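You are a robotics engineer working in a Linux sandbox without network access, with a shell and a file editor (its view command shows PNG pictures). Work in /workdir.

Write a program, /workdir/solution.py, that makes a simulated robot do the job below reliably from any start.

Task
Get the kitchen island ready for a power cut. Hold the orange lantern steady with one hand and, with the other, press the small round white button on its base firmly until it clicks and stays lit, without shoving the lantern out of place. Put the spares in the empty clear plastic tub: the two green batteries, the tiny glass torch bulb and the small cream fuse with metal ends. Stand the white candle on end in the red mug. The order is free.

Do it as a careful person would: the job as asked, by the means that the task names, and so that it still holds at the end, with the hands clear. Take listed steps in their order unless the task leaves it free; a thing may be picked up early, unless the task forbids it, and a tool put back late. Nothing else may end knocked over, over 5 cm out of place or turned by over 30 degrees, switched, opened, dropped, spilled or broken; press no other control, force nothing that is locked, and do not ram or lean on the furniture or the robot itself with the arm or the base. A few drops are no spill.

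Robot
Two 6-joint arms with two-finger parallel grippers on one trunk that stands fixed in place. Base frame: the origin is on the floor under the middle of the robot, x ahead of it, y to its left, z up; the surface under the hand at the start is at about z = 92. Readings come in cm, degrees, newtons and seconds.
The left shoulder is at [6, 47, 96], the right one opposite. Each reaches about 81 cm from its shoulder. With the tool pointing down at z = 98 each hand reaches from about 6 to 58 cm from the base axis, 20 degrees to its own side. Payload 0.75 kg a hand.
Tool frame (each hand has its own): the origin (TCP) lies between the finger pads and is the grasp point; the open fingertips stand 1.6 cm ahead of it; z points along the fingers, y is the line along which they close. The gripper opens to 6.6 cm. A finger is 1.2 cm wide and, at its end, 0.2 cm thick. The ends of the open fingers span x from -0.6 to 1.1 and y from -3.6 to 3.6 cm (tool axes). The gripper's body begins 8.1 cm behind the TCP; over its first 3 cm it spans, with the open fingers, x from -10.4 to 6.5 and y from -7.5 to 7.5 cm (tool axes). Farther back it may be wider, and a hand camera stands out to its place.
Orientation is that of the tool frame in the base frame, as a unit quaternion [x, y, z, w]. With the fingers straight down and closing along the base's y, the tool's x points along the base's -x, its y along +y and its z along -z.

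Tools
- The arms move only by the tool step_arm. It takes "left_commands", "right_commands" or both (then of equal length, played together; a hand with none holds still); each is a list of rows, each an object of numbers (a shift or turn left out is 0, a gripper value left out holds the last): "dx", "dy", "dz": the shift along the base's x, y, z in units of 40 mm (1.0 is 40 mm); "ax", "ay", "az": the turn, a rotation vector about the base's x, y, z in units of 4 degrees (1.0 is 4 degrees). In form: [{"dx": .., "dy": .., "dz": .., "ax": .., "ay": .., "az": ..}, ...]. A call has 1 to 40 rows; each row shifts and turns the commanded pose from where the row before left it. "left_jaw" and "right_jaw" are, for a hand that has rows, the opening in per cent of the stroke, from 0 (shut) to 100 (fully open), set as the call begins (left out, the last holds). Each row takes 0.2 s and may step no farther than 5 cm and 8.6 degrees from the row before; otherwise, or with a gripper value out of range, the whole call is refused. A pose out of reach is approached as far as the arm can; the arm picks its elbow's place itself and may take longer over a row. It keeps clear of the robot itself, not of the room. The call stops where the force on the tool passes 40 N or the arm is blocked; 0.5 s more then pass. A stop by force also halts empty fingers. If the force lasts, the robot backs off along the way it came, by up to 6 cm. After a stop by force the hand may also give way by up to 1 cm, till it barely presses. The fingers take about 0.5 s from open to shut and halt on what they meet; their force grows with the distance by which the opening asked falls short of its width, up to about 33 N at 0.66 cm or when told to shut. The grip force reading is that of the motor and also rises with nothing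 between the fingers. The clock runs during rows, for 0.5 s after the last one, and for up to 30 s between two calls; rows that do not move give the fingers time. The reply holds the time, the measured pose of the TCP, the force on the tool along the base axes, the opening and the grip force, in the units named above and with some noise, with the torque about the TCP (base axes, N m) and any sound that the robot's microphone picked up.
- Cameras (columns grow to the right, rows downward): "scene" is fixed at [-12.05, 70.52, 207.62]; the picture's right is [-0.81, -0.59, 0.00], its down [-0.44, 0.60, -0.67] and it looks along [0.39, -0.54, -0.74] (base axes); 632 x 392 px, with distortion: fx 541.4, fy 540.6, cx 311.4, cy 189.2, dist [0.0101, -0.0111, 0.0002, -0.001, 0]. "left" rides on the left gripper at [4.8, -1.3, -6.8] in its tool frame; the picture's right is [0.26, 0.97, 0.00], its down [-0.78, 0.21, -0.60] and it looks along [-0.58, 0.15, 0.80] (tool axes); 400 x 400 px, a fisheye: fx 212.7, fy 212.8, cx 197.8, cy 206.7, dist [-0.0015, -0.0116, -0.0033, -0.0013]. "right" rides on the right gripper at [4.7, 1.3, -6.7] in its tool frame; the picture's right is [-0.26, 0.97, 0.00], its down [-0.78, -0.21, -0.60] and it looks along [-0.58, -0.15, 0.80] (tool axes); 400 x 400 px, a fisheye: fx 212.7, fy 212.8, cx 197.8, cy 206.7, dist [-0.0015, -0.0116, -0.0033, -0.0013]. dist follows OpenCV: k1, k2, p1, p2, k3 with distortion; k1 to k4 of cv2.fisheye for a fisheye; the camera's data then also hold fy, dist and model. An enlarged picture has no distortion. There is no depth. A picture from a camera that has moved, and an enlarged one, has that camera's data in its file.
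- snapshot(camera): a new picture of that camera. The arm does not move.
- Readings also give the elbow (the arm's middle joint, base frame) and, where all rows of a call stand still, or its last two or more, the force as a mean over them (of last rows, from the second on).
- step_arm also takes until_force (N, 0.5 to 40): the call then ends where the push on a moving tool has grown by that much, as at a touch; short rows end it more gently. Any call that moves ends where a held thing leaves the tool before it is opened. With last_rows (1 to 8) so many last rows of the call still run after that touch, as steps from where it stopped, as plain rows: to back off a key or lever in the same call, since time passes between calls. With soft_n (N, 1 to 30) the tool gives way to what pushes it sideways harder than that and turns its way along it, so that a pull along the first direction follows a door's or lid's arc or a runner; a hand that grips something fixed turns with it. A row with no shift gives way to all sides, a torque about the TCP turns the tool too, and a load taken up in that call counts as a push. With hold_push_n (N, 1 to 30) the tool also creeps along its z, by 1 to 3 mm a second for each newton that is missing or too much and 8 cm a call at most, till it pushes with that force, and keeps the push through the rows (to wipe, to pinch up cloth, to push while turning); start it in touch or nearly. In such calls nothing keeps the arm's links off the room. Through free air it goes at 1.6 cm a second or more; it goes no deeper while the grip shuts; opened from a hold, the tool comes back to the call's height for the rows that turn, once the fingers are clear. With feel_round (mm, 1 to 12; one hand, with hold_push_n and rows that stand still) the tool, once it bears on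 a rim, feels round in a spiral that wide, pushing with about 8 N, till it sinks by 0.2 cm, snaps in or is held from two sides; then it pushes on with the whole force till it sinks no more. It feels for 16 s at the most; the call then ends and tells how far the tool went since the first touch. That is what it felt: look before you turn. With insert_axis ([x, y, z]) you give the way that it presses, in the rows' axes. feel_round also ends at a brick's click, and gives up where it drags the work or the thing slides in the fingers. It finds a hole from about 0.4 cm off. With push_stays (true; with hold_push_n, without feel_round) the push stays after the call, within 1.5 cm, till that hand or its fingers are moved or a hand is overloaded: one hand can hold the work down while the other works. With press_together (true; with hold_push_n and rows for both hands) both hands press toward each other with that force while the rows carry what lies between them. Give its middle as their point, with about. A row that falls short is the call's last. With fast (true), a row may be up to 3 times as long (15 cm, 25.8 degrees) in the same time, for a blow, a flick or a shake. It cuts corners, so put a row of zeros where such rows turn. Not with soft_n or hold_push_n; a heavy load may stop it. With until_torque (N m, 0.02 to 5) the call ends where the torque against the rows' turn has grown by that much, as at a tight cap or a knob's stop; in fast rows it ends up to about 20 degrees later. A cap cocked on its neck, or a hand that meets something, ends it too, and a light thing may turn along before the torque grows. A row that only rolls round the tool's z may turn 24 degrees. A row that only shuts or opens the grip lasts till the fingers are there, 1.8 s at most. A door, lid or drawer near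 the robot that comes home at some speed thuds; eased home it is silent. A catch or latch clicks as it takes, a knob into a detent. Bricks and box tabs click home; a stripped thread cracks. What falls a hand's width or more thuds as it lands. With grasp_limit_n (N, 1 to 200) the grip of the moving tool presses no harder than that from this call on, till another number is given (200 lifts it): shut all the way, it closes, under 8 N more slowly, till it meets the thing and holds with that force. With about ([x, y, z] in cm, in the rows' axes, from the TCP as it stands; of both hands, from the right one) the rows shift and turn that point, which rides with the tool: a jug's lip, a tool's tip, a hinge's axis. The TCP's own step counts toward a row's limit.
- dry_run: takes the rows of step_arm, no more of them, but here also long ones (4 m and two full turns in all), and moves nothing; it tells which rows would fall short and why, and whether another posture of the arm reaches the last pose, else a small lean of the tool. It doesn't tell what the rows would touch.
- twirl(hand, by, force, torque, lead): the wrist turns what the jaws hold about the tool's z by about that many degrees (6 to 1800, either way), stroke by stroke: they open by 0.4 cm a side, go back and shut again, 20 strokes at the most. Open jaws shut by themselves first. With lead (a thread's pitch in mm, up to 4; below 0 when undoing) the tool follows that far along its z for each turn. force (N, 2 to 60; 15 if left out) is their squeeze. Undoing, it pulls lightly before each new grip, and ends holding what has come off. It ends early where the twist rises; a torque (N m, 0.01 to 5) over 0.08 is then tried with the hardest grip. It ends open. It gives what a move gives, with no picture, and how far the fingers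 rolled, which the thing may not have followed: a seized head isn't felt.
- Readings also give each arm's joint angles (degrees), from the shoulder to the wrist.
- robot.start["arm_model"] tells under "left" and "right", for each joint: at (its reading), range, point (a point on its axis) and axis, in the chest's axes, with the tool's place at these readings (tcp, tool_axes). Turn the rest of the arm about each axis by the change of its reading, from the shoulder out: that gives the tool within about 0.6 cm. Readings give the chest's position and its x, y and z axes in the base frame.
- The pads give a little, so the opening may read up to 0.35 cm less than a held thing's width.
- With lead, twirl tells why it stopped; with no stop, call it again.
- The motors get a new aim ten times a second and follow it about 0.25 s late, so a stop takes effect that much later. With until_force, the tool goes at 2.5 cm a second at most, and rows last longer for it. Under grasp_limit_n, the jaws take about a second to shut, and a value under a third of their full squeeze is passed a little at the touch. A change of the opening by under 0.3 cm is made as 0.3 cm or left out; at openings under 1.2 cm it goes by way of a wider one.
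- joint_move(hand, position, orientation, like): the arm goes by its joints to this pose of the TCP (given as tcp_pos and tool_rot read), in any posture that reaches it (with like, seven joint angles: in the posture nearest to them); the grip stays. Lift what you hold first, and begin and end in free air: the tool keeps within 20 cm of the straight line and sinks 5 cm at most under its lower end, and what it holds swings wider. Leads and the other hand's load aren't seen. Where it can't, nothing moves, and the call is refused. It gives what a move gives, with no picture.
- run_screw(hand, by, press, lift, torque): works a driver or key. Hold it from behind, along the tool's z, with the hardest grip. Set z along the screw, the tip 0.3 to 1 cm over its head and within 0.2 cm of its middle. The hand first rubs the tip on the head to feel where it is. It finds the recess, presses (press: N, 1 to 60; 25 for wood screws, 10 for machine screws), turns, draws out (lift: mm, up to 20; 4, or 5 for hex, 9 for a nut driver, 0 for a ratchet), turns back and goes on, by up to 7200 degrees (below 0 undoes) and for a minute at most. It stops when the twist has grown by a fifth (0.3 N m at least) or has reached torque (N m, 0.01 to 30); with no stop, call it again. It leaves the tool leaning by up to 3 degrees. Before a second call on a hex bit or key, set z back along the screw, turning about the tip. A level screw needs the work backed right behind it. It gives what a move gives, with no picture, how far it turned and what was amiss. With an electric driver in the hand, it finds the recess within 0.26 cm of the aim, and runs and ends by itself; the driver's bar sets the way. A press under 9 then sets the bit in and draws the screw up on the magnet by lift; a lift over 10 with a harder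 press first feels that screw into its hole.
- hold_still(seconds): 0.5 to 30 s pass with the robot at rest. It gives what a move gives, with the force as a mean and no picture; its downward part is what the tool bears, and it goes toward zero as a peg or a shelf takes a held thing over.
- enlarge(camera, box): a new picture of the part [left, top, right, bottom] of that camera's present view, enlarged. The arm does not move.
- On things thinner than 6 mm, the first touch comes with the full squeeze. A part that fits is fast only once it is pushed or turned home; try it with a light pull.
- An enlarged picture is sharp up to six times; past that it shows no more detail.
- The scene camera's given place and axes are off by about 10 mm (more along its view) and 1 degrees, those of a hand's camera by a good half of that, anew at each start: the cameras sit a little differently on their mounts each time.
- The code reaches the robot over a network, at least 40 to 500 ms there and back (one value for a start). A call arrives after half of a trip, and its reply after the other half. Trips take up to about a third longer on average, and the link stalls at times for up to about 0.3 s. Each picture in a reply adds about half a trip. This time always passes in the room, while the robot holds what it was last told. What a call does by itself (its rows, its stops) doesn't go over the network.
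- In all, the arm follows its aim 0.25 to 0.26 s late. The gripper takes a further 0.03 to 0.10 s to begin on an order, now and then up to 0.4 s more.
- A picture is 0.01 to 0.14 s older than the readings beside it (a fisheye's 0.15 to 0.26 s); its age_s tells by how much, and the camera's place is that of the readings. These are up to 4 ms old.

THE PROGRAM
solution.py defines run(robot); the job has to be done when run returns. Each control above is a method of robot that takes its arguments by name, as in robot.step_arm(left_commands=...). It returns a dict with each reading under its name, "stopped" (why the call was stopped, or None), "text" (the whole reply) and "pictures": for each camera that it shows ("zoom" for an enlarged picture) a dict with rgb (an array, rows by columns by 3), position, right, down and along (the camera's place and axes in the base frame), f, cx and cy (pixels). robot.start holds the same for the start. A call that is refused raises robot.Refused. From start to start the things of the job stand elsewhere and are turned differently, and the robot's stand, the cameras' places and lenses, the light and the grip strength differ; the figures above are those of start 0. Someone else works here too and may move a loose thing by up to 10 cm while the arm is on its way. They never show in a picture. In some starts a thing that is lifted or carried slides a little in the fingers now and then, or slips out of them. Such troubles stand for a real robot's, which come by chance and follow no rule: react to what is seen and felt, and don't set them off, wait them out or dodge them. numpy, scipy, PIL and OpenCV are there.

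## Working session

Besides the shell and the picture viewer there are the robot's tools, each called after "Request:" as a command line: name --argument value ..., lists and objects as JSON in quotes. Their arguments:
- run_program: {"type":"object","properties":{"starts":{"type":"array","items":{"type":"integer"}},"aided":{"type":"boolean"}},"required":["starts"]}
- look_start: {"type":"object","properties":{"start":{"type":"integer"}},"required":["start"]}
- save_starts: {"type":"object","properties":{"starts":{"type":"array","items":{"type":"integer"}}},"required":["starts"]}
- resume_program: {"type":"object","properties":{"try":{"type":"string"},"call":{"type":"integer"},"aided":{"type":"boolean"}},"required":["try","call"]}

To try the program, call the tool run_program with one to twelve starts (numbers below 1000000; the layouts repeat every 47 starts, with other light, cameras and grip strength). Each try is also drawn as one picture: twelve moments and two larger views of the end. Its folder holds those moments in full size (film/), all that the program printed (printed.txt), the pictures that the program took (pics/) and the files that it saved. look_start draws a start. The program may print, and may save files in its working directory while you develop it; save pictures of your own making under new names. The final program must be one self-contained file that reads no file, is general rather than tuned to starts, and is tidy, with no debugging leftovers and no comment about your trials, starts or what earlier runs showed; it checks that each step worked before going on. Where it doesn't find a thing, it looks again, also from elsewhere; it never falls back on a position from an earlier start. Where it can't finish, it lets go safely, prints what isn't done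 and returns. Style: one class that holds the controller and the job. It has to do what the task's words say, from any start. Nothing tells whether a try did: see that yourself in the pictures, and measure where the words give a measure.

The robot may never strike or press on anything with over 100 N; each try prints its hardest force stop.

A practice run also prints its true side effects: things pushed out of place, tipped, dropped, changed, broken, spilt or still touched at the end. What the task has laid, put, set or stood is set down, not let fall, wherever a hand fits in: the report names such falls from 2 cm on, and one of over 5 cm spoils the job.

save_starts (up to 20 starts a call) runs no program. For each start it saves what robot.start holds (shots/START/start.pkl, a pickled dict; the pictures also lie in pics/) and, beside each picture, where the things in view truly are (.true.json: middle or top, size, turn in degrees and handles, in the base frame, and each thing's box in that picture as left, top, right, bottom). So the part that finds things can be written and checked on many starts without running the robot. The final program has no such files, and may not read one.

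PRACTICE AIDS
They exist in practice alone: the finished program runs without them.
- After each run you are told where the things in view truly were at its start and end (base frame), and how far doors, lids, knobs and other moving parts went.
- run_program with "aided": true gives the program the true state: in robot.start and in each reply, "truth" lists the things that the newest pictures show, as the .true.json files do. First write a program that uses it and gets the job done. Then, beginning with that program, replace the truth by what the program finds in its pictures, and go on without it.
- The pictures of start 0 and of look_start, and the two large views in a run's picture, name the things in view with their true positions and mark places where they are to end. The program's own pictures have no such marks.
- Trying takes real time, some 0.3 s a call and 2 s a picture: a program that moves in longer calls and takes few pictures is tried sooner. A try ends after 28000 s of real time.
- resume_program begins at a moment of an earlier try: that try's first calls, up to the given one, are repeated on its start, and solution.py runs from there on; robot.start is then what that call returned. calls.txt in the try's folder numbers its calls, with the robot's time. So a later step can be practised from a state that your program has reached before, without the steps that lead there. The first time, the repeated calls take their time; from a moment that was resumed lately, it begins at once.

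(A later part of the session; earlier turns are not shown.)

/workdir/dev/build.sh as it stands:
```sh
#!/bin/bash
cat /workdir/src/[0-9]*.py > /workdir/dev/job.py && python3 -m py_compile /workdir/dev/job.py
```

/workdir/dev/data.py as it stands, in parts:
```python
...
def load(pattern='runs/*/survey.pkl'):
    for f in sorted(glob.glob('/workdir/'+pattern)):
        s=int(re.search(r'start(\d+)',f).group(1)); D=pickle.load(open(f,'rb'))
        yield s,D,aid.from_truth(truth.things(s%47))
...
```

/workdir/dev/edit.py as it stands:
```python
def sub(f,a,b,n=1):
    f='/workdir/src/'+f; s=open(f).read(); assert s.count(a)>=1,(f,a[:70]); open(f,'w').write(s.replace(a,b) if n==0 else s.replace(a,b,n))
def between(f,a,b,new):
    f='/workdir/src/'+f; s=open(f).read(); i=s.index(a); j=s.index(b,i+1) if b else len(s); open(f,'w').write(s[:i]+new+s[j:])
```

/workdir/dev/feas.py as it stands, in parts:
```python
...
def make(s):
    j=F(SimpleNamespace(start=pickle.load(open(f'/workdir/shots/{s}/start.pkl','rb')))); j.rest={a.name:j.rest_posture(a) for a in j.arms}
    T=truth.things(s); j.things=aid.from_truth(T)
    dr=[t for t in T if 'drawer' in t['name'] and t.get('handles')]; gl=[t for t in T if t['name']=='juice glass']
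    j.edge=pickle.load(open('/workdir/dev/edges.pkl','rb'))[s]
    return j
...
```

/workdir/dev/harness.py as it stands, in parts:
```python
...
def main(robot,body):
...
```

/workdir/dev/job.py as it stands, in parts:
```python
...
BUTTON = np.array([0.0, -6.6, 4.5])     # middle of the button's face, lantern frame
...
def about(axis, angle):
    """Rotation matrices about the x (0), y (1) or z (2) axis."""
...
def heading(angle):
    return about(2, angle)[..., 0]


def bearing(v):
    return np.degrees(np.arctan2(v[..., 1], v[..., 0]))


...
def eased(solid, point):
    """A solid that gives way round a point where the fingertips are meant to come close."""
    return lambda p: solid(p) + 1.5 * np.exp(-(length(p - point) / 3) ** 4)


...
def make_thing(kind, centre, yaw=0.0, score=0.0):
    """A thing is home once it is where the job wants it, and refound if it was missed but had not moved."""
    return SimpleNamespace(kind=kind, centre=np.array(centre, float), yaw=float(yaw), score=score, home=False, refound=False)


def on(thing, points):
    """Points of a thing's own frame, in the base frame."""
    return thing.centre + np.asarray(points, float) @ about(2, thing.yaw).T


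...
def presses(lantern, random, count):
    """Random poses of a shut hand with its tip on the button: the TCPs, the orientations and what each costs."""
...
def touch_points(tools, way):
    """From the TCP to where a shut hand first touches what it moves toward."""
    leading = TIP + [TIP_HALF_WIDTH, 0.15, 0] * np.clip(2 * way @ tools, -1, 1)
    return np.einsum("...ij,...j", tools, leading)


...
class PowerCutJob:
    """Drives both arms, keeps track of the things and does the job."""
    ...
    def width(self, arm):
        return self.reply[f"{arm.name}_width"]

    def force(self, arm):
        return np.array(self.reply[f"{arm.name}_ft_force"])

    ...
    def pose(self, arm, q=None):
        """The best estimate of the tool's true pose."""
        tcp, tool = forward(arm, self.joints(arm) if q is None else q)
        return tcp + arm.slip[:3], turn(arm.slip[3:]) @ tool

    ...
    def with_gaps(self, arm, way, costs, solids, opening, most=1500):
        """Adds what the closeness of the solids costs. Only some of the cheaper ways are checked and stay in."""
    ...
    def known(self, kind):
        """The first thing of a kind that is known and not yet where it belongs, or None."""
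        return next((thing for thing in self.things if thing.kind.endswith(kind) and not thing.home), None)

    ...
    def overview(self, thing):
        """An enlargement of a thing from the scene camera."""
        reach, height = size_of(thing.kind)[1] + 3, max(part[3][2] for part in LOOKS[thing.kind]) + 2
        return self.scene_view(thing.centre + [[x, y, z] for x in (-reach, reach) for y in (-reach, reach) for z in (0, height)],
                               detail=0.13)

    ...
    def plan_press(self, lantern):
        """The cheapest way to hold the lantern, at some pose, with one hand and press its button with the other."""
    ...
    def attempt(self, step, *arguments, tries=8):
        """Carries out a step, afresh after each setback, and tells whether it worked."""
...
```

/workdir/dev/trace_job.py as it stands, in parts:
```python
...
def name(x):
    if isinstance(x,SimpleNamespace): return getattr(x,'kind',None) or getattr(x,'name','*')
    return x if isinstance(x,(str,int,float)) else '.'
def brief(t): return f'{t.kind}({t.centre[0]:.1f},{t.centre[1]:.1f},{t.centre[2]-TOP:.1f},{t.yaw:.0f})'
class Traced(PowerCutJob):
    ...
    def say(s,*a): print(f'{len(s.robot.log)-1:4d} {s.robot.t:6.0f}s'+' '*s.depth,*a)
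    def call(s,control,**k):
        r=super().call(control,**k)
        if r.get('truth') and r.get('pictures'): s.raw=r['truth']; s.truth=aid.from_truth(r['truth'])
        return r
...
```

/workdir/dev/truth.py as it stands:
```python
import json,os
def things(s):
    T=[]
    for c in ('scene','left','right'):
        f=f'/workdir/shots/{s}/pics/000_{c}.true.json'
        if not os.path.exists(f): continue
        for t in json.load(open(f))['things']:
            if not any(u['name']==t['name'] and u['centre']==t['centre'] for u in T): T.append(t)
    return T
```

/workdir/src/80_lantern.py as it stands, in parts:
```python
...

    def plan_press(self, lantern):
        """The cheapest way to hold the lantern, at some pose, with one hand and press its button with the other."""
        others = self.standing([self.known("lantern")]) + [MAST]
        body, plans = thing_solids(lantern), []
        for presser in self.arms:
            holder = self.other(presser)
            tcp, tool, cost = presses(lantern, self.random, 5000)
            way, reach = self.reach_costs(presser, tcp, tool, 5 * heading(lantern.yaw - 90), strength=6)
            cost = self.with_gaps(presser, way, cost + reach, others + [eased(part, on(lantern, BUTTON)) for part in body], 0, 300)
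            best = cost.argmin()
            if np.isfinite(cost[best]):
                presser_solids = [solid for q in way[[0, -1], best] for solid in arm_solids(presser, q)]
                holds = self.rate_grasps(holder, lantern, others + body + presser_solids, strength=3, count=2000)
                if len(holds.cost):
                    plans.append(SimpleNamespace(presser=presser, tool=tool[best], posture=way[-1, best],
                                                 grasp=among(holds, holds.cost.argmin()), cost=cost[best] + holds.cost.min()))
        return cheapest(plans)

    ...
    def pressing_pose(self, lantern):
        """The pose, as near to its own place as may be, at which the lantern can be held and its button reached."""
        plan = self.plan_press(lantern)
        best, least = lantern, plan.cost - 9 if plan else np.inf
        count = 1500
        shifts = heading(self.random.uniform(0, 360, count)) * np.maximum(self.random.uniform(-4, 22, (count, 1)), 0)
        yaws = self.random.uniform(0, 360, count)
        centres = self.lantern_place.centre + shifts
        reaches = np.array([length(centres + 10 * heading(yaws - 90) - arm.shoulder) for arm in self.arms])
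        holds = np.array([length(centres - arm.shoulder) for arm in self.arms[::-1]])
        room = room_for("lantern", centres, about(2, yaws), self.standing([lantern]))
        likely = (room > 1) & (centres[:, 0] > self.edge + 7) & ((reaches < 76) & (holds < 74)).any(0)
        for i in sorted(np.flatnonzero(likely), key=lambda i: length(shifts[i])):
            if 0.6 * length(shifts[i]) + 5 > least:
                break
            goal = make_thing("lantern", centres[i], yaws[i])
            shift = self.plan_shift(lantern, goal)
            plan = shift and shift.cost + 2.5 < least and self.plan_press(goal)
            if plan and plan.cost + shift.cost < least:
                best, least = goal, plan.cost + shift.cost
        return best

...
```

```bash
cd /workdir; python3 - <<'E'
import sys,pickle,collections; sys.path.insert(0,'dev')
import truth, numpy as np
E=pickle.load(open('dev/edges.pkl','rb')); new={}
for s in range(34):
    T=truth.things(s)
    dr=[t['handles'][0][0] for t in T if 'drawer' in t['name'] and t.get('handles')]; gl=[t['centre'][0] for t in T if t['name']=='juice glass']
    lo=min(t['centre'][0] for t in T if t['name'] in('torch bulb','cartridge fuse','household candle','torch battery'))
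    new[s]=dr[0]+0.3 if dr else min(gl)-32.5 if gl else lo-3.5
    print(s,E[s],dr[:1],gl,lo,round(new[s],1),end=' | ')
pickle.dump(new,open('dev/edges.pkl','wb'))
E
cat > /tmp/inp.py <<'E'
import sys; sys.path.insert(0,'/workdir/dev')
from feas import *
for s in range(34):
    j=make(s); j.things=[t for t in j.things if t.kind in('lantern','tub','mug')]
    m=j.known('mug'); j.things.append(make_thing('standing candle',m.centre)); L=j.known('lantern')
    P=[j.plan_press(L) for _ in range(3)]; j.things=[L]; Q=j.plan_press(L)
    if any(P) or Q: print(s,[p and (p.presser.name[0],round(p.cost,1)) for p in P],Q and round(Q.cost,1))
E
echo; python3 /tmp/inp.py
```

```text
0 28.75 [29.5] [63.0] 33.8 29.8 | 1 35.25 [34.5] [67.0] 42.0 34.8 | 2 29.75 [] [62.0] 32.5 29.5 | 3 34.25 [] [] 36.3 32.8 | 4 31.0 [] [62.0, 63.0, 62.0] 32.9 29.5 | 5 31.5 [34.5] [] 38.2 34.8 | 6 22.5 [] [] 48.2 44.7 | 7 22.0 [] [] 42.7 39.2 | 8 26.5 [] [] 41.1 37.6 | 9 39.75 [] [] 42.5 39.0 | 10 38.5 [] [67.0] 36.1 34.5 | 11 31.75 [34.5] [] 39.6 34.8 | 12 32.0 [] [63.0, 65.0, 62.0] 36.4 29.5 | 13 31.25 [29.5] [] 33.2 29.8 | 14 22.0 [] [65.0, 63.0] 35.1 30.5 | 15 42.75 [] [] 49.2 45.7 | 16 32.75 [] [] 37.9 34.4 | 17 30.75 [] [63.0, 65.0, 62.0] 32.3 29.5 | 18 34.0 [] [67.0] 37.1 34.5 | 19 34.75 [] [] 37.9 34.4 | 20 38.5 [] [] 41.6 38.1 | 21 35.5 [] [] 37.4 33.9 | 22 30.0 [] [62.0] 33.0 29.5 | 23 35.0 [] [67.0] 36.3 34.5 | 24 22.0 [] [63.0, 65.0] 32.5 30.5 | 25 22.0 [] [62.0, 62.0] 32.8 29.5 | 26 22.0 [] [] 38.8 35.3 | 27 36.5 [] [] 37.9 34.4 | 28 30.25 [29.5] [] 31.4 29.8 | 29 45.0 [] [] 46.4 42.9 | 30 32.25 [29.5] [62.0] 33.3 29.8 | 31 35.75 [] [] 37.7 34.2 | 32 36.25 [] [] 36.3 32.8 | 33 31.0 [34.5] [] 36.6 34.8 | 
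0 [None, None, None] 4.5
1 [('l', np.float64(2.5)), ('l', np.float64(2.6)), ('l', np.float64(2.5))] 2.5
3 [None, None, None] 4.4
5 [('r', np.float64(4.0)), ('r', np.float64(4.0)), ('r', np.float64(4.0))] 4.3
6 [None, ('l', np.float64(14.3)), ('l', np.float64(12.8))] 13.2
8 [('r', np.float64(4.5)), ('r', np.float64(4.6)), ('r', np.float64(4.6))] 4.6
11 [('l', np.float64(4.3)), ('l', np.float64(4.2)), ('l', np.float64(3.9))] 3.4
13 [('l', np.float64(6.2)), ('l', np.float64(6.2)), ('l', np.float64(5.5))] 5.4
15 [('l', np.float64(2.0)), ('l', np.float64(2.2)), ('l', np.float64(2.3))] 2.2
18 [('l', np.float64(4.6)), ('l', np.float64(4.7)), ('l', np.float64(4.5))] 4.5
20 [('r', np.float64(6.6)), ('r', np.float64(6.3)), ('r', np.float64(6.9))] 6.7
23 [('r', np.float64(10.1)), None, None] 6.3
25 [('l', np.float64(2.5)), ('l', np.float64(2.3)), ('l', np.float64(2.3))] 2.3
27 [None, None, None] 4.5
28 [('l', np.float64(4.7)), ('l', np.float64(4.8)), ('l', np.float64(3.9))] 2.2
31 [None, None, None] 3.9
32 [None, None, None] 3.9
33 [None, None, None] 4.1
```

```bash
cd /workdir; PYTHONPATH=dev python3 - <<'E'
from edit import *
L='80_lantern.py'
sub(L,'def plan_press(self, lantern):','def plan_press(self, lantern, count=30000):')
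sub(L,'presses(lantern, self.random, 5000)','presses(lantern, self.random, count)')
sub(L,'''            cost = self.with_gaps(presser, way, cost + reach, others + [eased(part, on(lantern, BUTTON)) for part in body], 0, 300)
''','''            solids = others + [eased(part, on(lantern, BUTTON)) for part in body]
            cost = self.with_gaps(presser, way, cost + reach, solids, 0, most=count // 6)
''')
sub(L,'self.plan_press(goal)','self.plan_press(goal, 2400)')
E
dev/build.sh; cat > /tmp/inp.py <<'E'
import sys; sys.path.insert(0,'/workdir/dev')
from feas import *
for s in (0,3,6,23,27,31,32,33,28):
    j=make(s); j.things=[t for t in j.things if t.kind in('lantern','tub','mug')]
    m=j.known('mug'); j.things.append(make_thing('standing candle',m.centre)); L=j.known('lantern'); t0=time.time()
    P=[j.plan_press(L) for _ in range(3)]
    print(s,round(time.time()-t0),[p and f'{p.presser.name[0]} {p.cost:.1f} push{10*heading(L.yaw+90)@p.tool}' for p in P])
E
python3 /tmp/inp.py
```

```text
0 2 ['l 13.2 push[ 0.4 -8.5  5.3]', None, None]
3 2 [None, None, None]
6 3 ['l 12.5 push[3.1 7.3 6.1]', 'l 12.7 push[2.4 7.6 6. ]', 'l 12.2 push[3.5 7.2 6. ]']
23 2 ['r 9.2 push[6.  5.2 6.1]', 'r 9.4 push[5.6 5.3 6.4]', 'r 9.6 push[6.6 4.7 5.9]']
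27 1 [None, None, None]
31 2 [None, None, None]
32 3 ['r 6.0 push[0.8 8.3 5.5]', 'r 6.0 push[ 8.4 -0.4  5.4]', 'r 6.3 push[ 8.5 -0.9  5.2]']
33 2 ['l 8.0 push[ 8.4 -1.3  5.3]', 'l 8.2 push[ 8.1 -1.8  5.5]', 'l 8.8 push[ 8.6 -1.   5.1]']
28 3 ['l 3.6 push[ 5.5 -5.   6.7]', 'l 3.5 push[ 5.2 -5.5  6.6]', 'l 3.5 push[ 5.2 -5.4  6.6]']
```

```bash
cd /workdir; PYTHONPATH=dev python3 - <<'E'
from edit import *
sub('80_lantern.py','plan.cost - 9 if plan','plan.cost - 6 if plan')
E
dev/build.sh; cat >> dev/trace_job.py <<'E'
def after(m,text):
    f=getattr(Traced,m)
    def g(s,*a,**k):
        r=f(s,*a,**k); t=text(s,r,*a)
        if t: s.say(m,t)
        return r
    setattr(Traced,m,g)
def lantern_truth(s):
    if 'truth' not in s.robot.start: return ''
    s.call('snapshot',camera='scene')
    return str([(t['centre'],t.get('yaw'),t.get('tilt')) for t in s.raw if 'wind-up' in t['name']]+[t['now'] for t in s.raw if 'switch' in t['name']])
after('pressing_pose',lambda s,r,L:brief(L)+' -> '+brief(r))
after('plan_press',lambda s,r,L,*a:None if a else r and f'{r.presser.name} {r.cost:.1f} push {heading(L.yaw+90)@r.tool} q {r.posture.round(0)} hold z {r.grasp.tool[:,2]} q {r.grasp.way[0].round(0)}' or 'none')
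after('plan_stroke',lambda s,r,arm,L,sh:r and f'{arm.name} {r.steps}/{len(sh.yaws)-1} lift {sh.lift} cost {r.cost:.1f}')
after('find_button',lambda s,r,arm,L,tool:f'{(r[0]+touch_points(tool,r[1])-on(L,BUTTON))@about(2,L.yaw)} '+lantern_truth(s))
after('set_lantern_down',lambda s,r,arm:lantern_truth(s))
after('bear',lambda s,r,arm,f,q:f'{f} moved {s.pose(arm)[0]-s.pose(arm,q)[0]} F {s.force(arm)} '+lantern_truth(s))
_pb=Traced.push_button
def push_button(s,arm,tcp,inward):
    R=about(2,bearing(inward)-90)
    def shift_aim(a,aim):
        r=PowerCutJob.shift_aim(s,a,aim); s.say('  push',(s.pose(a)[0]-tcp)@R,'F',(s.force(a)@R).round(0),'heard',r.get('heard'),lantern_truth(s) if s.clicked or r.get('heard') else ''); return r
    s.shift_aim=shift_aim
    try: _pb(s,arm,tcp,inward)
    finally: del s.shift_aim
Traced.push_button=push_button
_sl=Traced.set_lantern_down
def set_lantern_down(s,arm): s.say('before set down',lantern_truth(s),s.width(arm)); _sl(s,arm)
Traced.set_lantern_down=set_lantern_down
E
cat > solution.py <<'E'
import sys; sys.path.insert(0,'/workdir/dev')
import trace_job, harness
def body(r):
    j=trace_job.Traced(r); j.attempt(j.survey); j.attempt(j.light_lantern,tries=3); j.attempt(j.restore_lantern,tries=3); j.attempt(j.recover); j.overview(j.known('lantern'))
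def run(robot): harness.main(robot,body)
E
```

```text
(no output)
```

Request:
run_program --starts '[1,4,33,14]' --aided true

```text
start 1: the program ran to its end; ended at 201 s after 104 calls; force stops 0; side effects: none; picture: runs/015_start1/film.png
truly, at the start (base frame, cm): wind-up lantern middle [55.0, -3.0, 105.4], turned -120.0 degrees; lantern switch middle [49.5, 0.2, 96.5], slid to -0.0 (shut 0.0, open 0.4); torch battery middle [46.6, 47.3, 95.0], turned -43.0 degrees; food tub middle [54.3, 19.5, 95.5], turned 102.0 degrees; torch battery middle [54.9, 49.6, 95.0], turned 149.0 degrees; cartridge fuse middle [42.0, 35.3, 92.7], turned 51.0 degrees; household candle middle [42.4, -0.4, 93.0], turned -170.0 degrees; red mug middle [54.1, -24.4, 96.5], turned -20.0 degrees; juice glass middle [67.0, 45.0, 96.8], turned 90.0 degrees; island gadget cupboard right drawer middle [51.8, -46.6, 76.8], slid to 0.0 (shut 0.0, open 30.0)
truly, at the end (base frame, cm): wind-up lantern middle [55.0, -2.9, 105.4], turned -122.0 degrees; lantern switch middle [49.6, 0.4, 96.5], slid to -0.0 (shut 0.0, open 0.4); torch battery middle [46.6, 47.3, 95.0], turned -43.0 degrees; food tub middle [54.3, 19.5, 95.5], turned 102.0 degrees; torch battery middle [54.9, 49.6, 95.0], turned 149.0 degrees; torch bulb middle [53.2, 9.3, 92.6], turned -155.0 degrees; cartridge fuse middle [42.0, 35.3, 92.7], turned 51.0 degrees; household candle middle [42.4, -0.4, 93.0], turned -170.0 degrees; red mug middle [54.1, -24.4, 96.5], turned -20.0 degrees
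truly, parts that move: lantern switch slides from 0 (shut) to 4 (open) mm: -0 at the start, -0 to -0 on the way, -0 at the end; island gadget cupboard right drawer slides from 0 (shut) to 300 (open) mm: 0 at the start, 0 to 0 on the way, 0 at the end; island bowl cupboard right drawer slides from 0 (shut) to 300 (open) mm: 0 at the start, 0 to 0 on the way, 0 at the end; lantern crank turns from 0 (shut) to 360 (open) degrees: 0 at the start, 0 to 0 on the way, 0 at the end; island gadget cupboard left drawer slides from 0 (shut) to 300 (open) mm: 0 at the start, 0 to 0 on the way, 0 at the end; citrus press lever turns from 0 (shut) to 80 (open) degrees: -0 at the start, -0 to -0 on the way, -0 at the end

start 4: the program ran to its end; ended at 348 s after 163 calls; force stops 3, the hardest at 40 N; side effects: none; picture: runs/015_start4/film.png
truly, at the start (base frame, cm): wind-up lantern middle [48.1, -21.1, 105.4], turned 67.0 degrees; lantern switch middle [53.9, -23.6, 96.5], slid to -0.0 (shut 0.0, open 0.4); torch battery middle [36.6, 23.7, 95.0], turned -20.0 degrees; food tub middle [52.3, 9.0, 95.5], turned 0.0 degrees; torch battery middle [44.9, 37.2, 95.0], turned -37.0 degrees; torch bulb middle [33.9, -2.1, 92.6], turned -145.0 degrees; cartridge fuse middle [32.9, 11.6, 92.7], turned -102.0 degrees; household candle middle [33.6, -20.3, 93.0], turned 157.0 degrees; red mug middle [43.8, -39.0, 96.5], turned 107.0 degrees; lantern crank middle [51.6, -12.9, 95.5], turned to 0.0 degrees (shut 0.0, open 360.0); sugar cane stick middle [59.2, 48.0, 93.4], turned -176.0 degrees; juice glass middle [62.0, -28.0, 96.8], turned 90.0 degrees; sugar cane stick middle [62.8, 48.0, 93.4], turned -4.0 degrees; juice glass middle [63.0, -5.0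, 96.8], turned 90.0 degrees; juice glass middle [62.0, 30.0, 96.8], turned 90.0 degrees
truly, at the end (base frame, cm): wind-up lantern middle [47.8, -20.8, 105.4], turned 67.0 degrees; lantern switch middle [53.7, -23.2, 96.5], slid to -0.0 (shut 0.0, open 0.4); torch battery middle [36.6, 23.7, 95.0], turned -20.0 degrees; food tub middle [52.3, 9.0, 95.5], turned 0.0 degrees; torch battery middle [44.9, 37.2, 95.0], turned -37.0 degrees; torch bulb middle [33.9, -2.1, 92.6], turned -145.0 degrees; cartridge fuse middle [32.9, 11.6, 92.7], turned -102.0 degrees; household candle middle [33.6, -20.3, 93.0], turned 157.0 degrees; red mug middle [43.8, -39.0, 96.5], turned 107.0 degrees; sugar cane stick middle [59.2, 48.0, 93.4], turned -176.0 degrees
truly, parts that move: lantern switch slides from 0 (shut) to 4 (open) mm: -0 at the start, -0 to -0 on the way, -0 at the end; lantern crank turns from 0 (shut) to 360 (open) degrees: 0 at the start, 0 to 0.6 on the way, 0.6 at the end; cane mill crank turns from 0 (shut) to 360 (open) degrees: -0 at the start, -0 to -0 on the way, -0 at the end; island bowl cupboard right drawer slides from 0 (shut) to 300 (open) mm: 0 at the start, 0 to 0 on the way, 0 at the end; island gadget cupboard left drawer slides from 0 (shut) to 300 (open) mm: 0 at the start, 0 to 0 on the way, 0 at the end

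start 33: the program ran to its end; ended at 165 s after 99 calls; force stops 0; side effects: none; picture: runs/015_start33/film.png
truly, at the start (base frame, cm): wind-up lantern middle [56.3, -4.3, 105.4], turned -174.0 degrees; lantern switch middle [55.6, 2.0, 96.5], slid to -0.0 (shut 0.0, open 0.4); torch battery middle [56.7, 30.1, 95.0], turned -179.0 degrees; food tub middle [55.2, 20.4, 95.5], turned 179.0 degrees; torch battery middle [42.3, 38.8, 95.0], turned -2.0 degrees; torch bulb middle [38.5, 14.5, 92.6], turned -45.0 degrees; cartridge fuse middle [45.0, 20.4, 92.7], turned -26.0 degrees; household candle middle [36.6, -3.4, 93.0], turned 179.0 degrees; red mug middle [54.6, -19.8, 96.5], turned -87.0 degrees; lantern crank middle [47.5, -5.2, 95.5], turned to 0.0 degrees (shut 0.0, open 360.0); island gadget cupboard right drawer middle [51.8, -51.7, 76.8], slid to 0.0 (shut 0.0, open 30.0)
truly, at the end (base frame, cm): wind-up lantern middle [56.3, -4.3, 105.4], turned -174.0 degrees; lantern switch middle [55.7, 2.0, 96.5], slid to -0.0 (shut 0.0, open 0.4); torch battery middle [56.7, 30.1, 95.0], turned -179.0 degrees; food tub middle [55.2, 20.4, 95.5], turned 179.0 degrees; torch battery middle [42.3, 38.8, 95.0], turned -2.0 degrees; torch bulb middle [38.5, 14.5, 92.6], turned -45.0 degrees; cartridge fuse middle [45.0, 20.4, 92.7], turned -26.0 degrees; household candle middle [36.6, -3.4, 93.0], turned 179.0 degrees; red mug middle [54.6, -19.8, 96.5], turned -87.0 degrees
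truly, parts that move: lantern switch slides from 0 (shut) to 4 (open) mm: -0 at the start, -0 to -0 on the way, -0 at the end; lantern crank turns from 0 (shut) to 360 (open) degrees: 0 at the start, 0 to 0 on the way, -0 at the end; island gadget cupboard right drawer slides from 0 (shut) to 300 (open) mm: 0 at the start, 0 to 0 on the way, 0 at the end; island bowl cupboard right drawer slides from 0 (shut) to 300 (open) mm: 0 at the start, 0 to 0 on the way, 0 at the end; island gadget cupboard left drawer slides from 0 (shut) to 300 (open) mm: 0 at the start, 0 to 0 on the way, 0 at the end

start 14: the program ran to its end; ended at 407 s after 247 calls; force stops 3, the hardest at 40 N; side effects: none; picture: runs/015_start14/film.png
truly, at the start (base frame, cm): wind-up lantern middle [58.0, -26.7, 105.4], turned 176.0 degrees; lantern switch middle [58.5, -20.3, 96.5], slid to -0.0 (shut 0.0, open 0.4); torch battery middle [49.9, 19.1, 95.0], turned 27.0 degrees; food tub middle [46.5, -9.9, 95.5], turned -105.0 degrees; torch battery middle [46.4, 26.1, 95.0], turned -146.0 degrees; torch bulb middle [38.8, 0.4, 92.6], turned 2.0 degrees; cartridge fuse middle [44.9, 10.8, 92.7], turned -89.0 degrees; household candle middle [35.1, -44.7, 93.0], turned 150.0 degrees; red mug middle [51.9, -56.5, 96.5], turned -94.0 degrees; lantern crank middle [49.1, -26.0, 95.5], turned to 0.0 degrees (shut 0.0, open 360.0); sugar cane stick middle [59.2, 38.0, 93.4], turned -175.0 degrees; sugar cane stick middle [62.8, 38.0, 93.4], turned -4.0 degrees; juice glass middle [65.0, 60.0, 96.8], turned 90.0 degrees; juice glass middle [63.0, -15.0, 96.8], turned 90.0 degrees
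truly, at the end (base frame, cm): wind-up lantern middle [64.3, -27.6, 105.4], turned 172.0 degrees; lantern switch middle [65.1, -21.4, 96.5], slid to -0.0 (shut 0.0, open 0.4); torch battery middle [49.9, 19.1, 95.0], turned 27.0 degrees; food tub middle [46.7, -9.2, 95.5], turned -102.0 degrees; torch battery middle [46.4, 26.1, 95.0], turned -146.0 degrees; torch bulb middle [38.8, 0.4, 92.6], turned 2.0 degrees; cartridge fuse middle [44.9, 10.8, 92.7], turned -89.0 degrees; household candle middle [35.1, -44.7, 93.0], turned 150.0 degrees; red mug middle [51.9, -56.5, 96.5], turned -94.0 degrees; lantern crank middle [55.5, -26.4, 95.5], turned to 0.5 degrees (shut 0.0, open 360.0); sugar cane stick middle [59.2, 38.0, 93.4], turned -175.0 degrees; juice glass middle [62.0, -38.0, 96.8], turned 90.0 degrees
truly, parts that move: lantern switch slides from 0 (shut) to 4 (open) mm: -0 at the start, -0 to -0 on the way, -0 at the end; lantern crank turns from 0 (shut) to 360 (open) degrees: 0 at the start, 0 to 0.5 on the way, 0.5 at the end; island bowl cupboard left drawer slides from 0 (shut) to 300 (open) mm: 0 at the start, 0 to 0 on the way, 0 at the end; island bowl cupboard right drawer slides from 0 (shut) to 300 (open) mm: 0 at the start, 0 to 0 on the way, 0 at the end; island gadget cupboard left drawer slides from 0 (shut) to 300 (open) mm: 0 at the start, 0 to 0 on the way, 0 at the end; citrus press lever turns from 0 (shut) to 80 (open) degrees: -0 at the start, -0 to -0 on the way, -0 at the end
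```

```bash
cd /workdir; for s in 1 4; do echo == $s; tail -n +10 runs/015_start$s/log.txt | cut -c1-190; done
```

```text
== 1
  28     45s recover
  30     63s light_lantern
  31     63s  confirm lantern(55.2,-3.3,0.0,-120) -> lantern(55.3,-2.9,0.0,-121) 0.56 UNREG err(0.3,0.1,-1) z13.4 t0
  31     63s  plan_press left 2.5 push [ 0.38 -0.29  0.88] q [-59.  22. 100.  88.  33. 129.] hold z [-0.96 -0.01 -0.27] q [ 34.  25.  60.  50.  33. 130.]
  31     63s  pressing_pose lantern(55.3,-2.9,0.0,-121) -> lantern(55.3,-2.9,0.0,-121)
  32     63s  confirm lantern(55.3,-2.9,0.0,-121) -> lantern(55.3,-3.0,0.0,-120) 0.56 UNREG err(0.3,0.0,0) z13.4 t0
  32     63s  plan_press left 2.6 push [ 0.34 -0.31  0.89] q [-59.  21. 101.  90.  31. 127.] hold z [-0.96  0.03 -0.29] q [ 35.  24.  60.  45.  32. 125.]
  33     69s  jaw left 0 -> 0.0 F 22.8 tip [26.15 46.99 27.48] z [ 0.36  0.01 -0.93] q [ -0. -36.  94.   1. 101.  -1.]
  33     69s  grip right lantern *
  34     71s   jaw right 3.8 -> 3.79 F 0.1 tip [ 26.77 -46.73  26.81] z [ 0.33  0.01 -0.94] q [ -0. -35.  94.   1. 101.  -1.]
  36     76s   confirm lantern(55.3,-3.0,0.0,-120) -> lantern(55.1,-3.1,0.0,-120) 0.38 UNREG err(0.1,-0.1,0) z13.4 t0
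  38     78s   confirm lantern(55.1,-3.1,0.0,-120) -> lantern(55.1,-3.1,0.1,-120) 0.39 UNREG err(0.1,-0.1,-0) z13.4 t0
  41     83s   jaw right 0 -> 0.97 F 29.4 tip [55.81 -2.02 25.96] z [ 0.51  0.81 -0.29] q [ 35.  24.  61.  44.  31. 126.]
  45     93s  bear [ -0.  -0. -12.] moved [-0.02  0.03 -0.03] F [ 3.8  4.3 20. ] [([55.0, -3.0, 105.4], -120.0, 0), -0.0]
Setback: the button does not show.
  46     93s recover
  48     95s  before set down [([55.0, -3.0, 105.4], -120.0, 0), -0.0] 0.97
  50     97s  bear [0. 0. 0.] moved [-0.02 -0.01  0.02] F [7.9 3.4 0.9] [([54.9, -2.9, 105.4], -120.0, 0), -0.0]
  50     97s  release right 3.8
  51     98s   jaw right 3.8 -> 3.77 F 0.0 tip [55.84 -1.94 26.2 ] z [ 0.5   0.82 -0.28] q [ 35.  24.  61.  46.  32. 125.]
  54    102s  set_lantern_down [([55.0, -2.9, 105.4], -120.0, 0), -0.0]
  57    116s light_lantern
  58    116s  confirm lantern(54.9,-2.9,0.0,-120) -> lantern(55.2,-2.9,0.0,-120) 0.56 UNREG err(0.2,0.0,0) z13.4 t0
  58    116s  plan_press left 2.4 push [ 0.35 -0.28  0.89] q [-60.  21. 101.  93.  33. 123.] hold z [-0.96 -0.   -0.3 ] q [ 34.  25.  59.  47.  34. 131.]
  58    116s  pressing_pose lantern(55.2,-2.9,0.0,-120) -> lantern(55.2,-2.9,0.0,-120)
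  59    116s  confirm lantern(55.2,-2.9,0.0,-120) -> lantern(55.3,-2.9,0.0,-119) 0.55 UNREG err(0.3,0.0,1) z13.4 t0
  59    116s  plan_press left 2.4 push [ 0.29 -0.42  0.86] q [-58.  20.  99.  81.  29. 145.] hold z [-0.96 -0.   -0.27] q [ 34.  25.  60.  53.  34. 125.]
  60    121s  jaw left 0 -> 0.0 F 22.3 tip [27.13 47.11 26.96] z [ 0.33 -0.   -0.94] q [  1. -34.  94.  -1. 101.   1.]
  60    121s  grip right lantern *
  62    127s   confirm lantern(55.3,-2.9,0.0,-119) -> lantern(55.2,-2.8,-0.3,-120) 0.35 UNREG err(0.2,0.1,-0) z13.4 t0
  64    129s   confirm lantern(55.2,-2.8,-0.3,-120) -> lantern(55.2,-2.8,-0.3,-120) 0.29 UNREG err(0.2,0.1,-0) z13.4 t0
Setback: the lantern does not show where it was.
  64    129s recover
  68    138s light_lantern
  72    147s  detect lantern ('lantern(55.3,-2.8,0.0,-119)', 0.63, 'err(0.3,0.1,1) z13.4 t0')
  73    147s  confirm lantern(55.3,-2.8,0.0,-119) -> lantern(55.3,-2.9,0.0,-119) 0.55 UNREG err(0.3,0.0,1) z13.4 t0
  73    147s  plan_press left 2.5 push [ 0.29 -0.36  0.89] q [-58.  20. 102.  94.  27. 127.] hold z [-0.96  0.01 -0.28] q [ 34.  25.  59.  49.  34. 127.]
  73    147s  pressing_pose lantern(55.3,-2.9,0.0,-119) -> lantern(55.3,-2.9,0.0,-119)
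  74    147s  confirm lantern(55.3,-2.9,0.0,-119) -> lantern(55.3,-2.9,0.0,-119) 0.55 UNREG err(0.3,0.0,1) z13.4 t0
  74    147s  plan_press left 2.5 push [ 0.34 -0.38  0.86] q [-59.  21.  99.  82.  32. 140.] hold z [-0.97 -0.   -0.26] q [ 34.  26.  58.  50.  34. -52.]
  75    152s  jaw left 0 -> 0.0 F 22.2 tip [26.99 47.12 27.11] z [ 0.34 -0.01 -0.94] q [  1. -35.  93.  -1. 101.   1.]
  75    152s  grip right lantern *
  77    157s   confirm lantern(55.3,-2.9,0.0,-119) -> lantern(55.6,-2.6,-0.1,-121) 0.33 UNREG err(0.6,0.3,-1) z13.4 t0
  79    159s   confirm lantern(55.6,-2.6,-0.1,-121) -> lantern(56.4,-1.3,-0.3,-124) 0.33 reg err(1.4,1.6,-4) z13.4 t0
  82    164s   jaw right 0 -> 0.99 F 29.0 tip [57.06 -0.12 25.5 ] z [ 0.54  0.8  -0.26] q [ 37.  29.  53.  40.  30. -40.]
  86    174s  bear [ -0.  -0. -12.] moved [ 0.    0.04 -0.02] F [-1.5 -2.2 18.8] [([55.0, -2.9, 105.4], -122.0, 0), -0.0]
Setback: the button does not show.
  87    174s recover
  89    176s  before set down [([55.0, -2.9, 105.4], -122.0, 0), -0.0] 0.98
  91    178s  bear [0. 0. 0.] moved [ 0.02 -0.06  0.02] F [-14.5  -9.8 -12.1] [([55.0, -2.9, 105.4], -122.0, 0), -0.0]
  91    178s  release right 3.8
  92    179s   jaw right 3.8 -> 3.78 F 0.1 tip [57.06 -0.02 25.93] z [ 0.53  0.81 -0.25] q [ 37.  29.  52.  40.  31. -39.]
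  95    182s  set_lantern_down [([55.0, -2.9, 105.4], -122.0, 0), -0.0]
  98    196s restore_lantern
  99    196s  confirm lantern(55.8,-1.0,0.0,-124) -> lantern(55.3,-2.8,0.0,-122) 0.56 UNREG err(0.3,0.1,0) z13.4 t0
  99    196s recover
 101    198s recover
real time 453 cpu 39
== 4
  28     48s recover
  30     63s light_lantern
  32     63s  confirm lantern(47.6,-21.3,0.0,67) -> lantern(47.5,-21.3,0.0,66) 0.60 UNREG err(-0.6,-0.2,-1) z13.4 t0
  32     63s  plan_press none
  32     63s  pressing_pose lantern(47.5,-21.3,0.0,66) -> lantern(47.5,-21.3,0.0,200)
  34     63s  confirm lantern(47.5,-21.3,0.0,66) -> lantern(47.5,-21.4,0.0,66) 0.61 UNREG err(-0.6,-0.3,-1) z13.4 t0
  34     63s  plan_stroke right 23/23 lift 2 cost 3.2
  34     63s  grip right lantern *
  35     98s   jaw right 3.8 -> 3.79 F 0.0 tip [ 25.78 -47.34  26.04] z [ 0.34 -0.01 -0.94] q [ -0. -37.  98.  -1. 100.   0.]
  37    103s   confirm lantern(47.5,-21.4,0.0,66) -> lantern(47.6,-21.4,-0.3,66) 0.54 reg err(-0.5,-0.3,-1) z13.4 t0
  40    106s   confirm lantern(47.6,-21.4,-0.3,66) -> lantern(47.6,-21.5,-0.4,66) 0.53 reg err(-0.5,-0.4,-1) z13.4 t0
  43    112s   jaw right 0 -> 0.75 F 27.3 tip [ 48.72 -22.34  25.4 ] z [ 0.73 -0.49 -0.47] q [ 53.  17.  64. -62.  92. 166.]
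  45    114s  bear [0.  0.  5.8] moved [0.01 0.04 0.02] F [ 8.5 12.5 -6.8] [([48.1, -21.1, 105.4], 67.0, 0), -0.0]
   STOPPED 48 stopped in row 5 (right hand): the force on the tool passed its limit at 40 N (the readings are from after the stop); the commanded pose is now the measured one
Setback: the right arm was stopped: stopped in row 5 (right hand): the force on the tool passed its limit at 40 N (the readings are from after the stop); the commanded pose is now the measur
  48    118s recover
  50    120s  before set down [([48.2, -20.5, 105.5], 69.0, 1), -0.0] 0.73
  53    124s  bear [0. 0. 0.] moved [ 0.02 -0.06 -0.06] F [-1.8 -2.8  9.8] [([48.1, -20.5, 105.5], 69.0, 1), -0.0]
  53    124s  release right 3.8
  54    126s   jaw right 3.8 -> 3.83 F 0.1 tip [ 49.02 -21.59  25.43] z [ 0.74 -0.47 -0.47] q [ 53.  18.  63. -62.  91. 163.]
  57    130s  set_lantern_down [([48.0, -20.7, 105.4], 69.0, 0), -0.0]
  59    135s light_lantern
  61    135s  confirm lantern(47.9,-21.7,0.0,69) -> lantern(47.5,-21.0,0.0,69) 0.62 UNREG err(-0.5,-0.3,0) z13.4 t0
  61    135s  plan_press none
  61    135s  pressing_pose lantern(47.5,-21.0,0.0,69) -> lantern(47.5,-21.1,0.0,208)
  63    135s  confirm lantern(47.5,-21.0,0.0,69) -> lantern(47.4,-21.0,0.0,69) 0.62 UNREG err(-0.6,-0.3,-0) z13.4 t0
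  63    135s  plan_stroke right 24/24 lift 2 cost 3.5
  63    135s  grip right lantern *
  65    174s   confirm lantern(47.4,-21.0,0.0,69) -> lantern(47.6,-21.2,-0.7,67) 0.50 reg err(-0.4,-0.5,-2) z13.4 t0
  68    177s   confirm lantern(47.6,-21.2,-0.7,67) -> lantern(47.5,-21.0,-0.4,69) 0.45 reg err(-0.5,-0.3,0) z13.4 t0
  71    183s   jaw right 0 -> 0.93 F 26.8 tip [ 48.52 -21.8   25.62] z [ 0.71 -0.59 -0.38] q [ 55.  22.  60. -69.  97. 166.]
  73    184s  bear [0.  0.  5.8] moved [0.01 0.04 0.05] F [  2.9   6.6 -10.3] [([48.0, -20.7, 105.4], 69.0, 0), -0.0]
   STOPPED 75 stopped in row 4 (right hand): the force on the tool passed its limit at 40 N (the readings are from after the stop); the commanded pose is now the measured one
Setback: the right arm was stopped: stopped in row 4 (right hand): the force on the tool passed its limit at 40 N (the readings are from after the stop); the commanded pose is now the measur
  75    188s recover
  77    190s  before set down [([47.8, -21.3, 105.9], 69.0, 5), -0.0] 0.92
  80    193s  bear [0. 0. 0.] moved [ 0.05 -0.12 -0.13] F [ -8.8 -14.3   4.4] [([47.7, -21.4, 105.8], 68.0, 4), -0.0]
  80    193s  release right 3.8
  81    196s   jaw right 3.8 -> 3.76 F 0.0 tip [ 48.78 -21.63  25.88] z [ 0.72 -0.58 -0.38] q [ 54.  22.  59. -69.  96. 164.]
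  84    199s  set_lantern_down [([47.3, -22.7, 105.4], 70.0, 0), -0.0]
  86    205s light_lantern
  88    205s  confirm lantern(47.7,-21.6,0.0,71) -> lantern(46.7,-23.0,0.0,69) 0.57 UNREG err(-0.6,-0.3,-1) z13.4 t0
  88    205s  plan_press none
  88    205s  pressing_pose lantern(46.7,-23.0,0.0,69) -> lantern(45.9,-21.2,0.0,211)
  90    205s  confirm lantern(46.7,-23.0,0.0,69) -> lantern(46.7,-23.1,0.0,69) 0.58 UNREG err(-0.6,-0.4,-1) z13.4 t0
  90    205s  plan_stroke right 24/24 lift 2 cost 2.9
  90    205s  grip right lantern *
  92    243s   confirm lantern(46.7,-23.1,0.0,69) -> lantern(46.8,-23.1,-0.4,69) 0.52 reg err(-0.5,-0.4,-1) z13.4 t0
  95    247s   confirm lantern(46.8,-23.1,-0.4,69) -> lantern(46.8,-23.0,-0.4,69) 0.44 reg err(-0.5,-0.3,-1) z13.4 t0
  99    253s   jaw right 0 -> 0.76 F 27.2 tip [ 47.77 -23.87  25.37] z [ 0.68 -0.54 -0.49] q [ 52.  17.  64. -61.  95. 164.]
 101    255s  bear [0.  0.  5.8] moved [-0.04  0.05  0.06] F [ -2.4  -2.6 -14.1] [([47.2, -22.7, 105.5], 70.0, 0), -0.0]
   STOPPED 104 stopped in row 5 (right hand): the force on the tool passed its limit at 40 N (the readings are from after the stop); the commanded pose is now the measured one
Setback: the right arm was stopped: stopped in row 5 (right hand): the force on the tool passed its limit at 40 N (the readings are from after the stop); the commanded pose is now the measur
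 104    260s recover
 106    261s  before set down [([47.4, -22.4, 105.6], 73.0, 2), -0.0] 0.75
 109    265s  bear [0. 0. 0.] moved [ 0.09 -0.11 -0.08] F [-2.6 -7.2  7. ] [([47.4, -22.5, 105.6], 73.0, 2), -0.0]
 109    265s  release right 3.8
 110    268s   jaw right 3.8 -> 3.84 F 0.1 tip [ 48.31 -23.32  25.49] z [ 0.7  -0.53 -0.48] q [ 52.  17.  63. -62.  94. 160.]
 113    271s  set_lantern_down [([47.3, -23.0, 105.4], 73.0, 0), -0.0]
 115    276s restore_lantern
 117    276s  confirm lantern(47.0,-23.4,0.0,72) -> lantern(46.7,-23.3,0.0,72) 0.62 UNREG err(-0.6,-0.3,-1) z13.4 t0
 117    276s  plan_stroke right 3/3 lift 2 cost 0.9
 117    276s  grip right lantern *
 119    283s   confirm lantern(46.7,-23.3,0.0,72) -> lantern(46.7,-22.9,-0.4,73) 0.43 UNREG err(-0.6,0.1,0) z13.4 t0
 122    287s   confirm lantern(46.7,-22.9,-0.4,73) -> lantern(46.7,-22.9,-0.4,73) 0.30 UNREG err(-0.6,0.1,0) z13.4 t0
Setback: the lantern does not show where it was.
 122    287s recover
 126    297s restore_lantern
 131    303s  detect lantern ('lantern(46.8,-23.2,0.0,72)', 0.58, 'err(-0.5,-0.2,-1) z13.4 t0')
 133    303s  confirm lantern(46.8,-23.2,0.0,72) -> lantern(46.7,-23.3,0.0,72) 0.60 UNREG err(-0.6,-0.3,-1) z13.4 t0
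 133    303s  plan_stroke right 3/3 lift 2 cost 0.8
 133    303s  grip right lantern *
 135    311s   confirm lantern(46.7,-23.3,0.0,72) -> lantern(46.8,-23.1,-0.5,73) 0.42 UNREG err(-0.5,-0.1,-0) z13.4 t0
 138    315s   confirm lantern(46.8,-23.1,-0.5,73) -> lantern(46.7,-23.4,-0.2,73) 0.36 UNREG err(-0.6,-0.4,-0) z13.4 t0
 140    319s   jaw right 0 -> 0.97 F 27.4 tip [ 47.26 -22.24  25.4 ] z [ 0.28  0.88 -0.38] q [ 9. -1. 92. 67. 65. 98.]
 142    320s  bear [0.  0.  5.8] moved [-0.01  0.01  0.03] F [  5.2   0.2 -11.6] [([47.2, -23.0, 105.4], 73.0, 0), -0.0]
 147    326s  before set down [([47.9, -20.9, 106.6], 67.0, 0), -0.0] 0.97
 150    330s  bear [0. 0. 0.] moved [-0.12  0.06 -0.14] F [ 7.2  1.2 -1.4] [([47.8, -20.8, 105.4], 67.0, 0), -0.0]
 150    330s  release right 3.8
 151    333s   jaw right 3.8 -> 3.76 F 0.1 tip [ 47.87 -20.11  25.43] z [ 0.38  0.84 -0.38] q [ 14.  -2.  94.  64.  55. 103.]
 154    336s  set_lantern_down [([47.8, -20.8, 105.4], 67.0, 0), -0.0]
 157    342s  confirm lantern(47.4,-21.0,0.0,66) -> lantern(47.2,-21.0,0.0,67) 0.61 UNREG err(-0.6,-0.2,-0) z13.4 t0
 157    342s recover
 159    344s recover
real time 848 cpu 184
```

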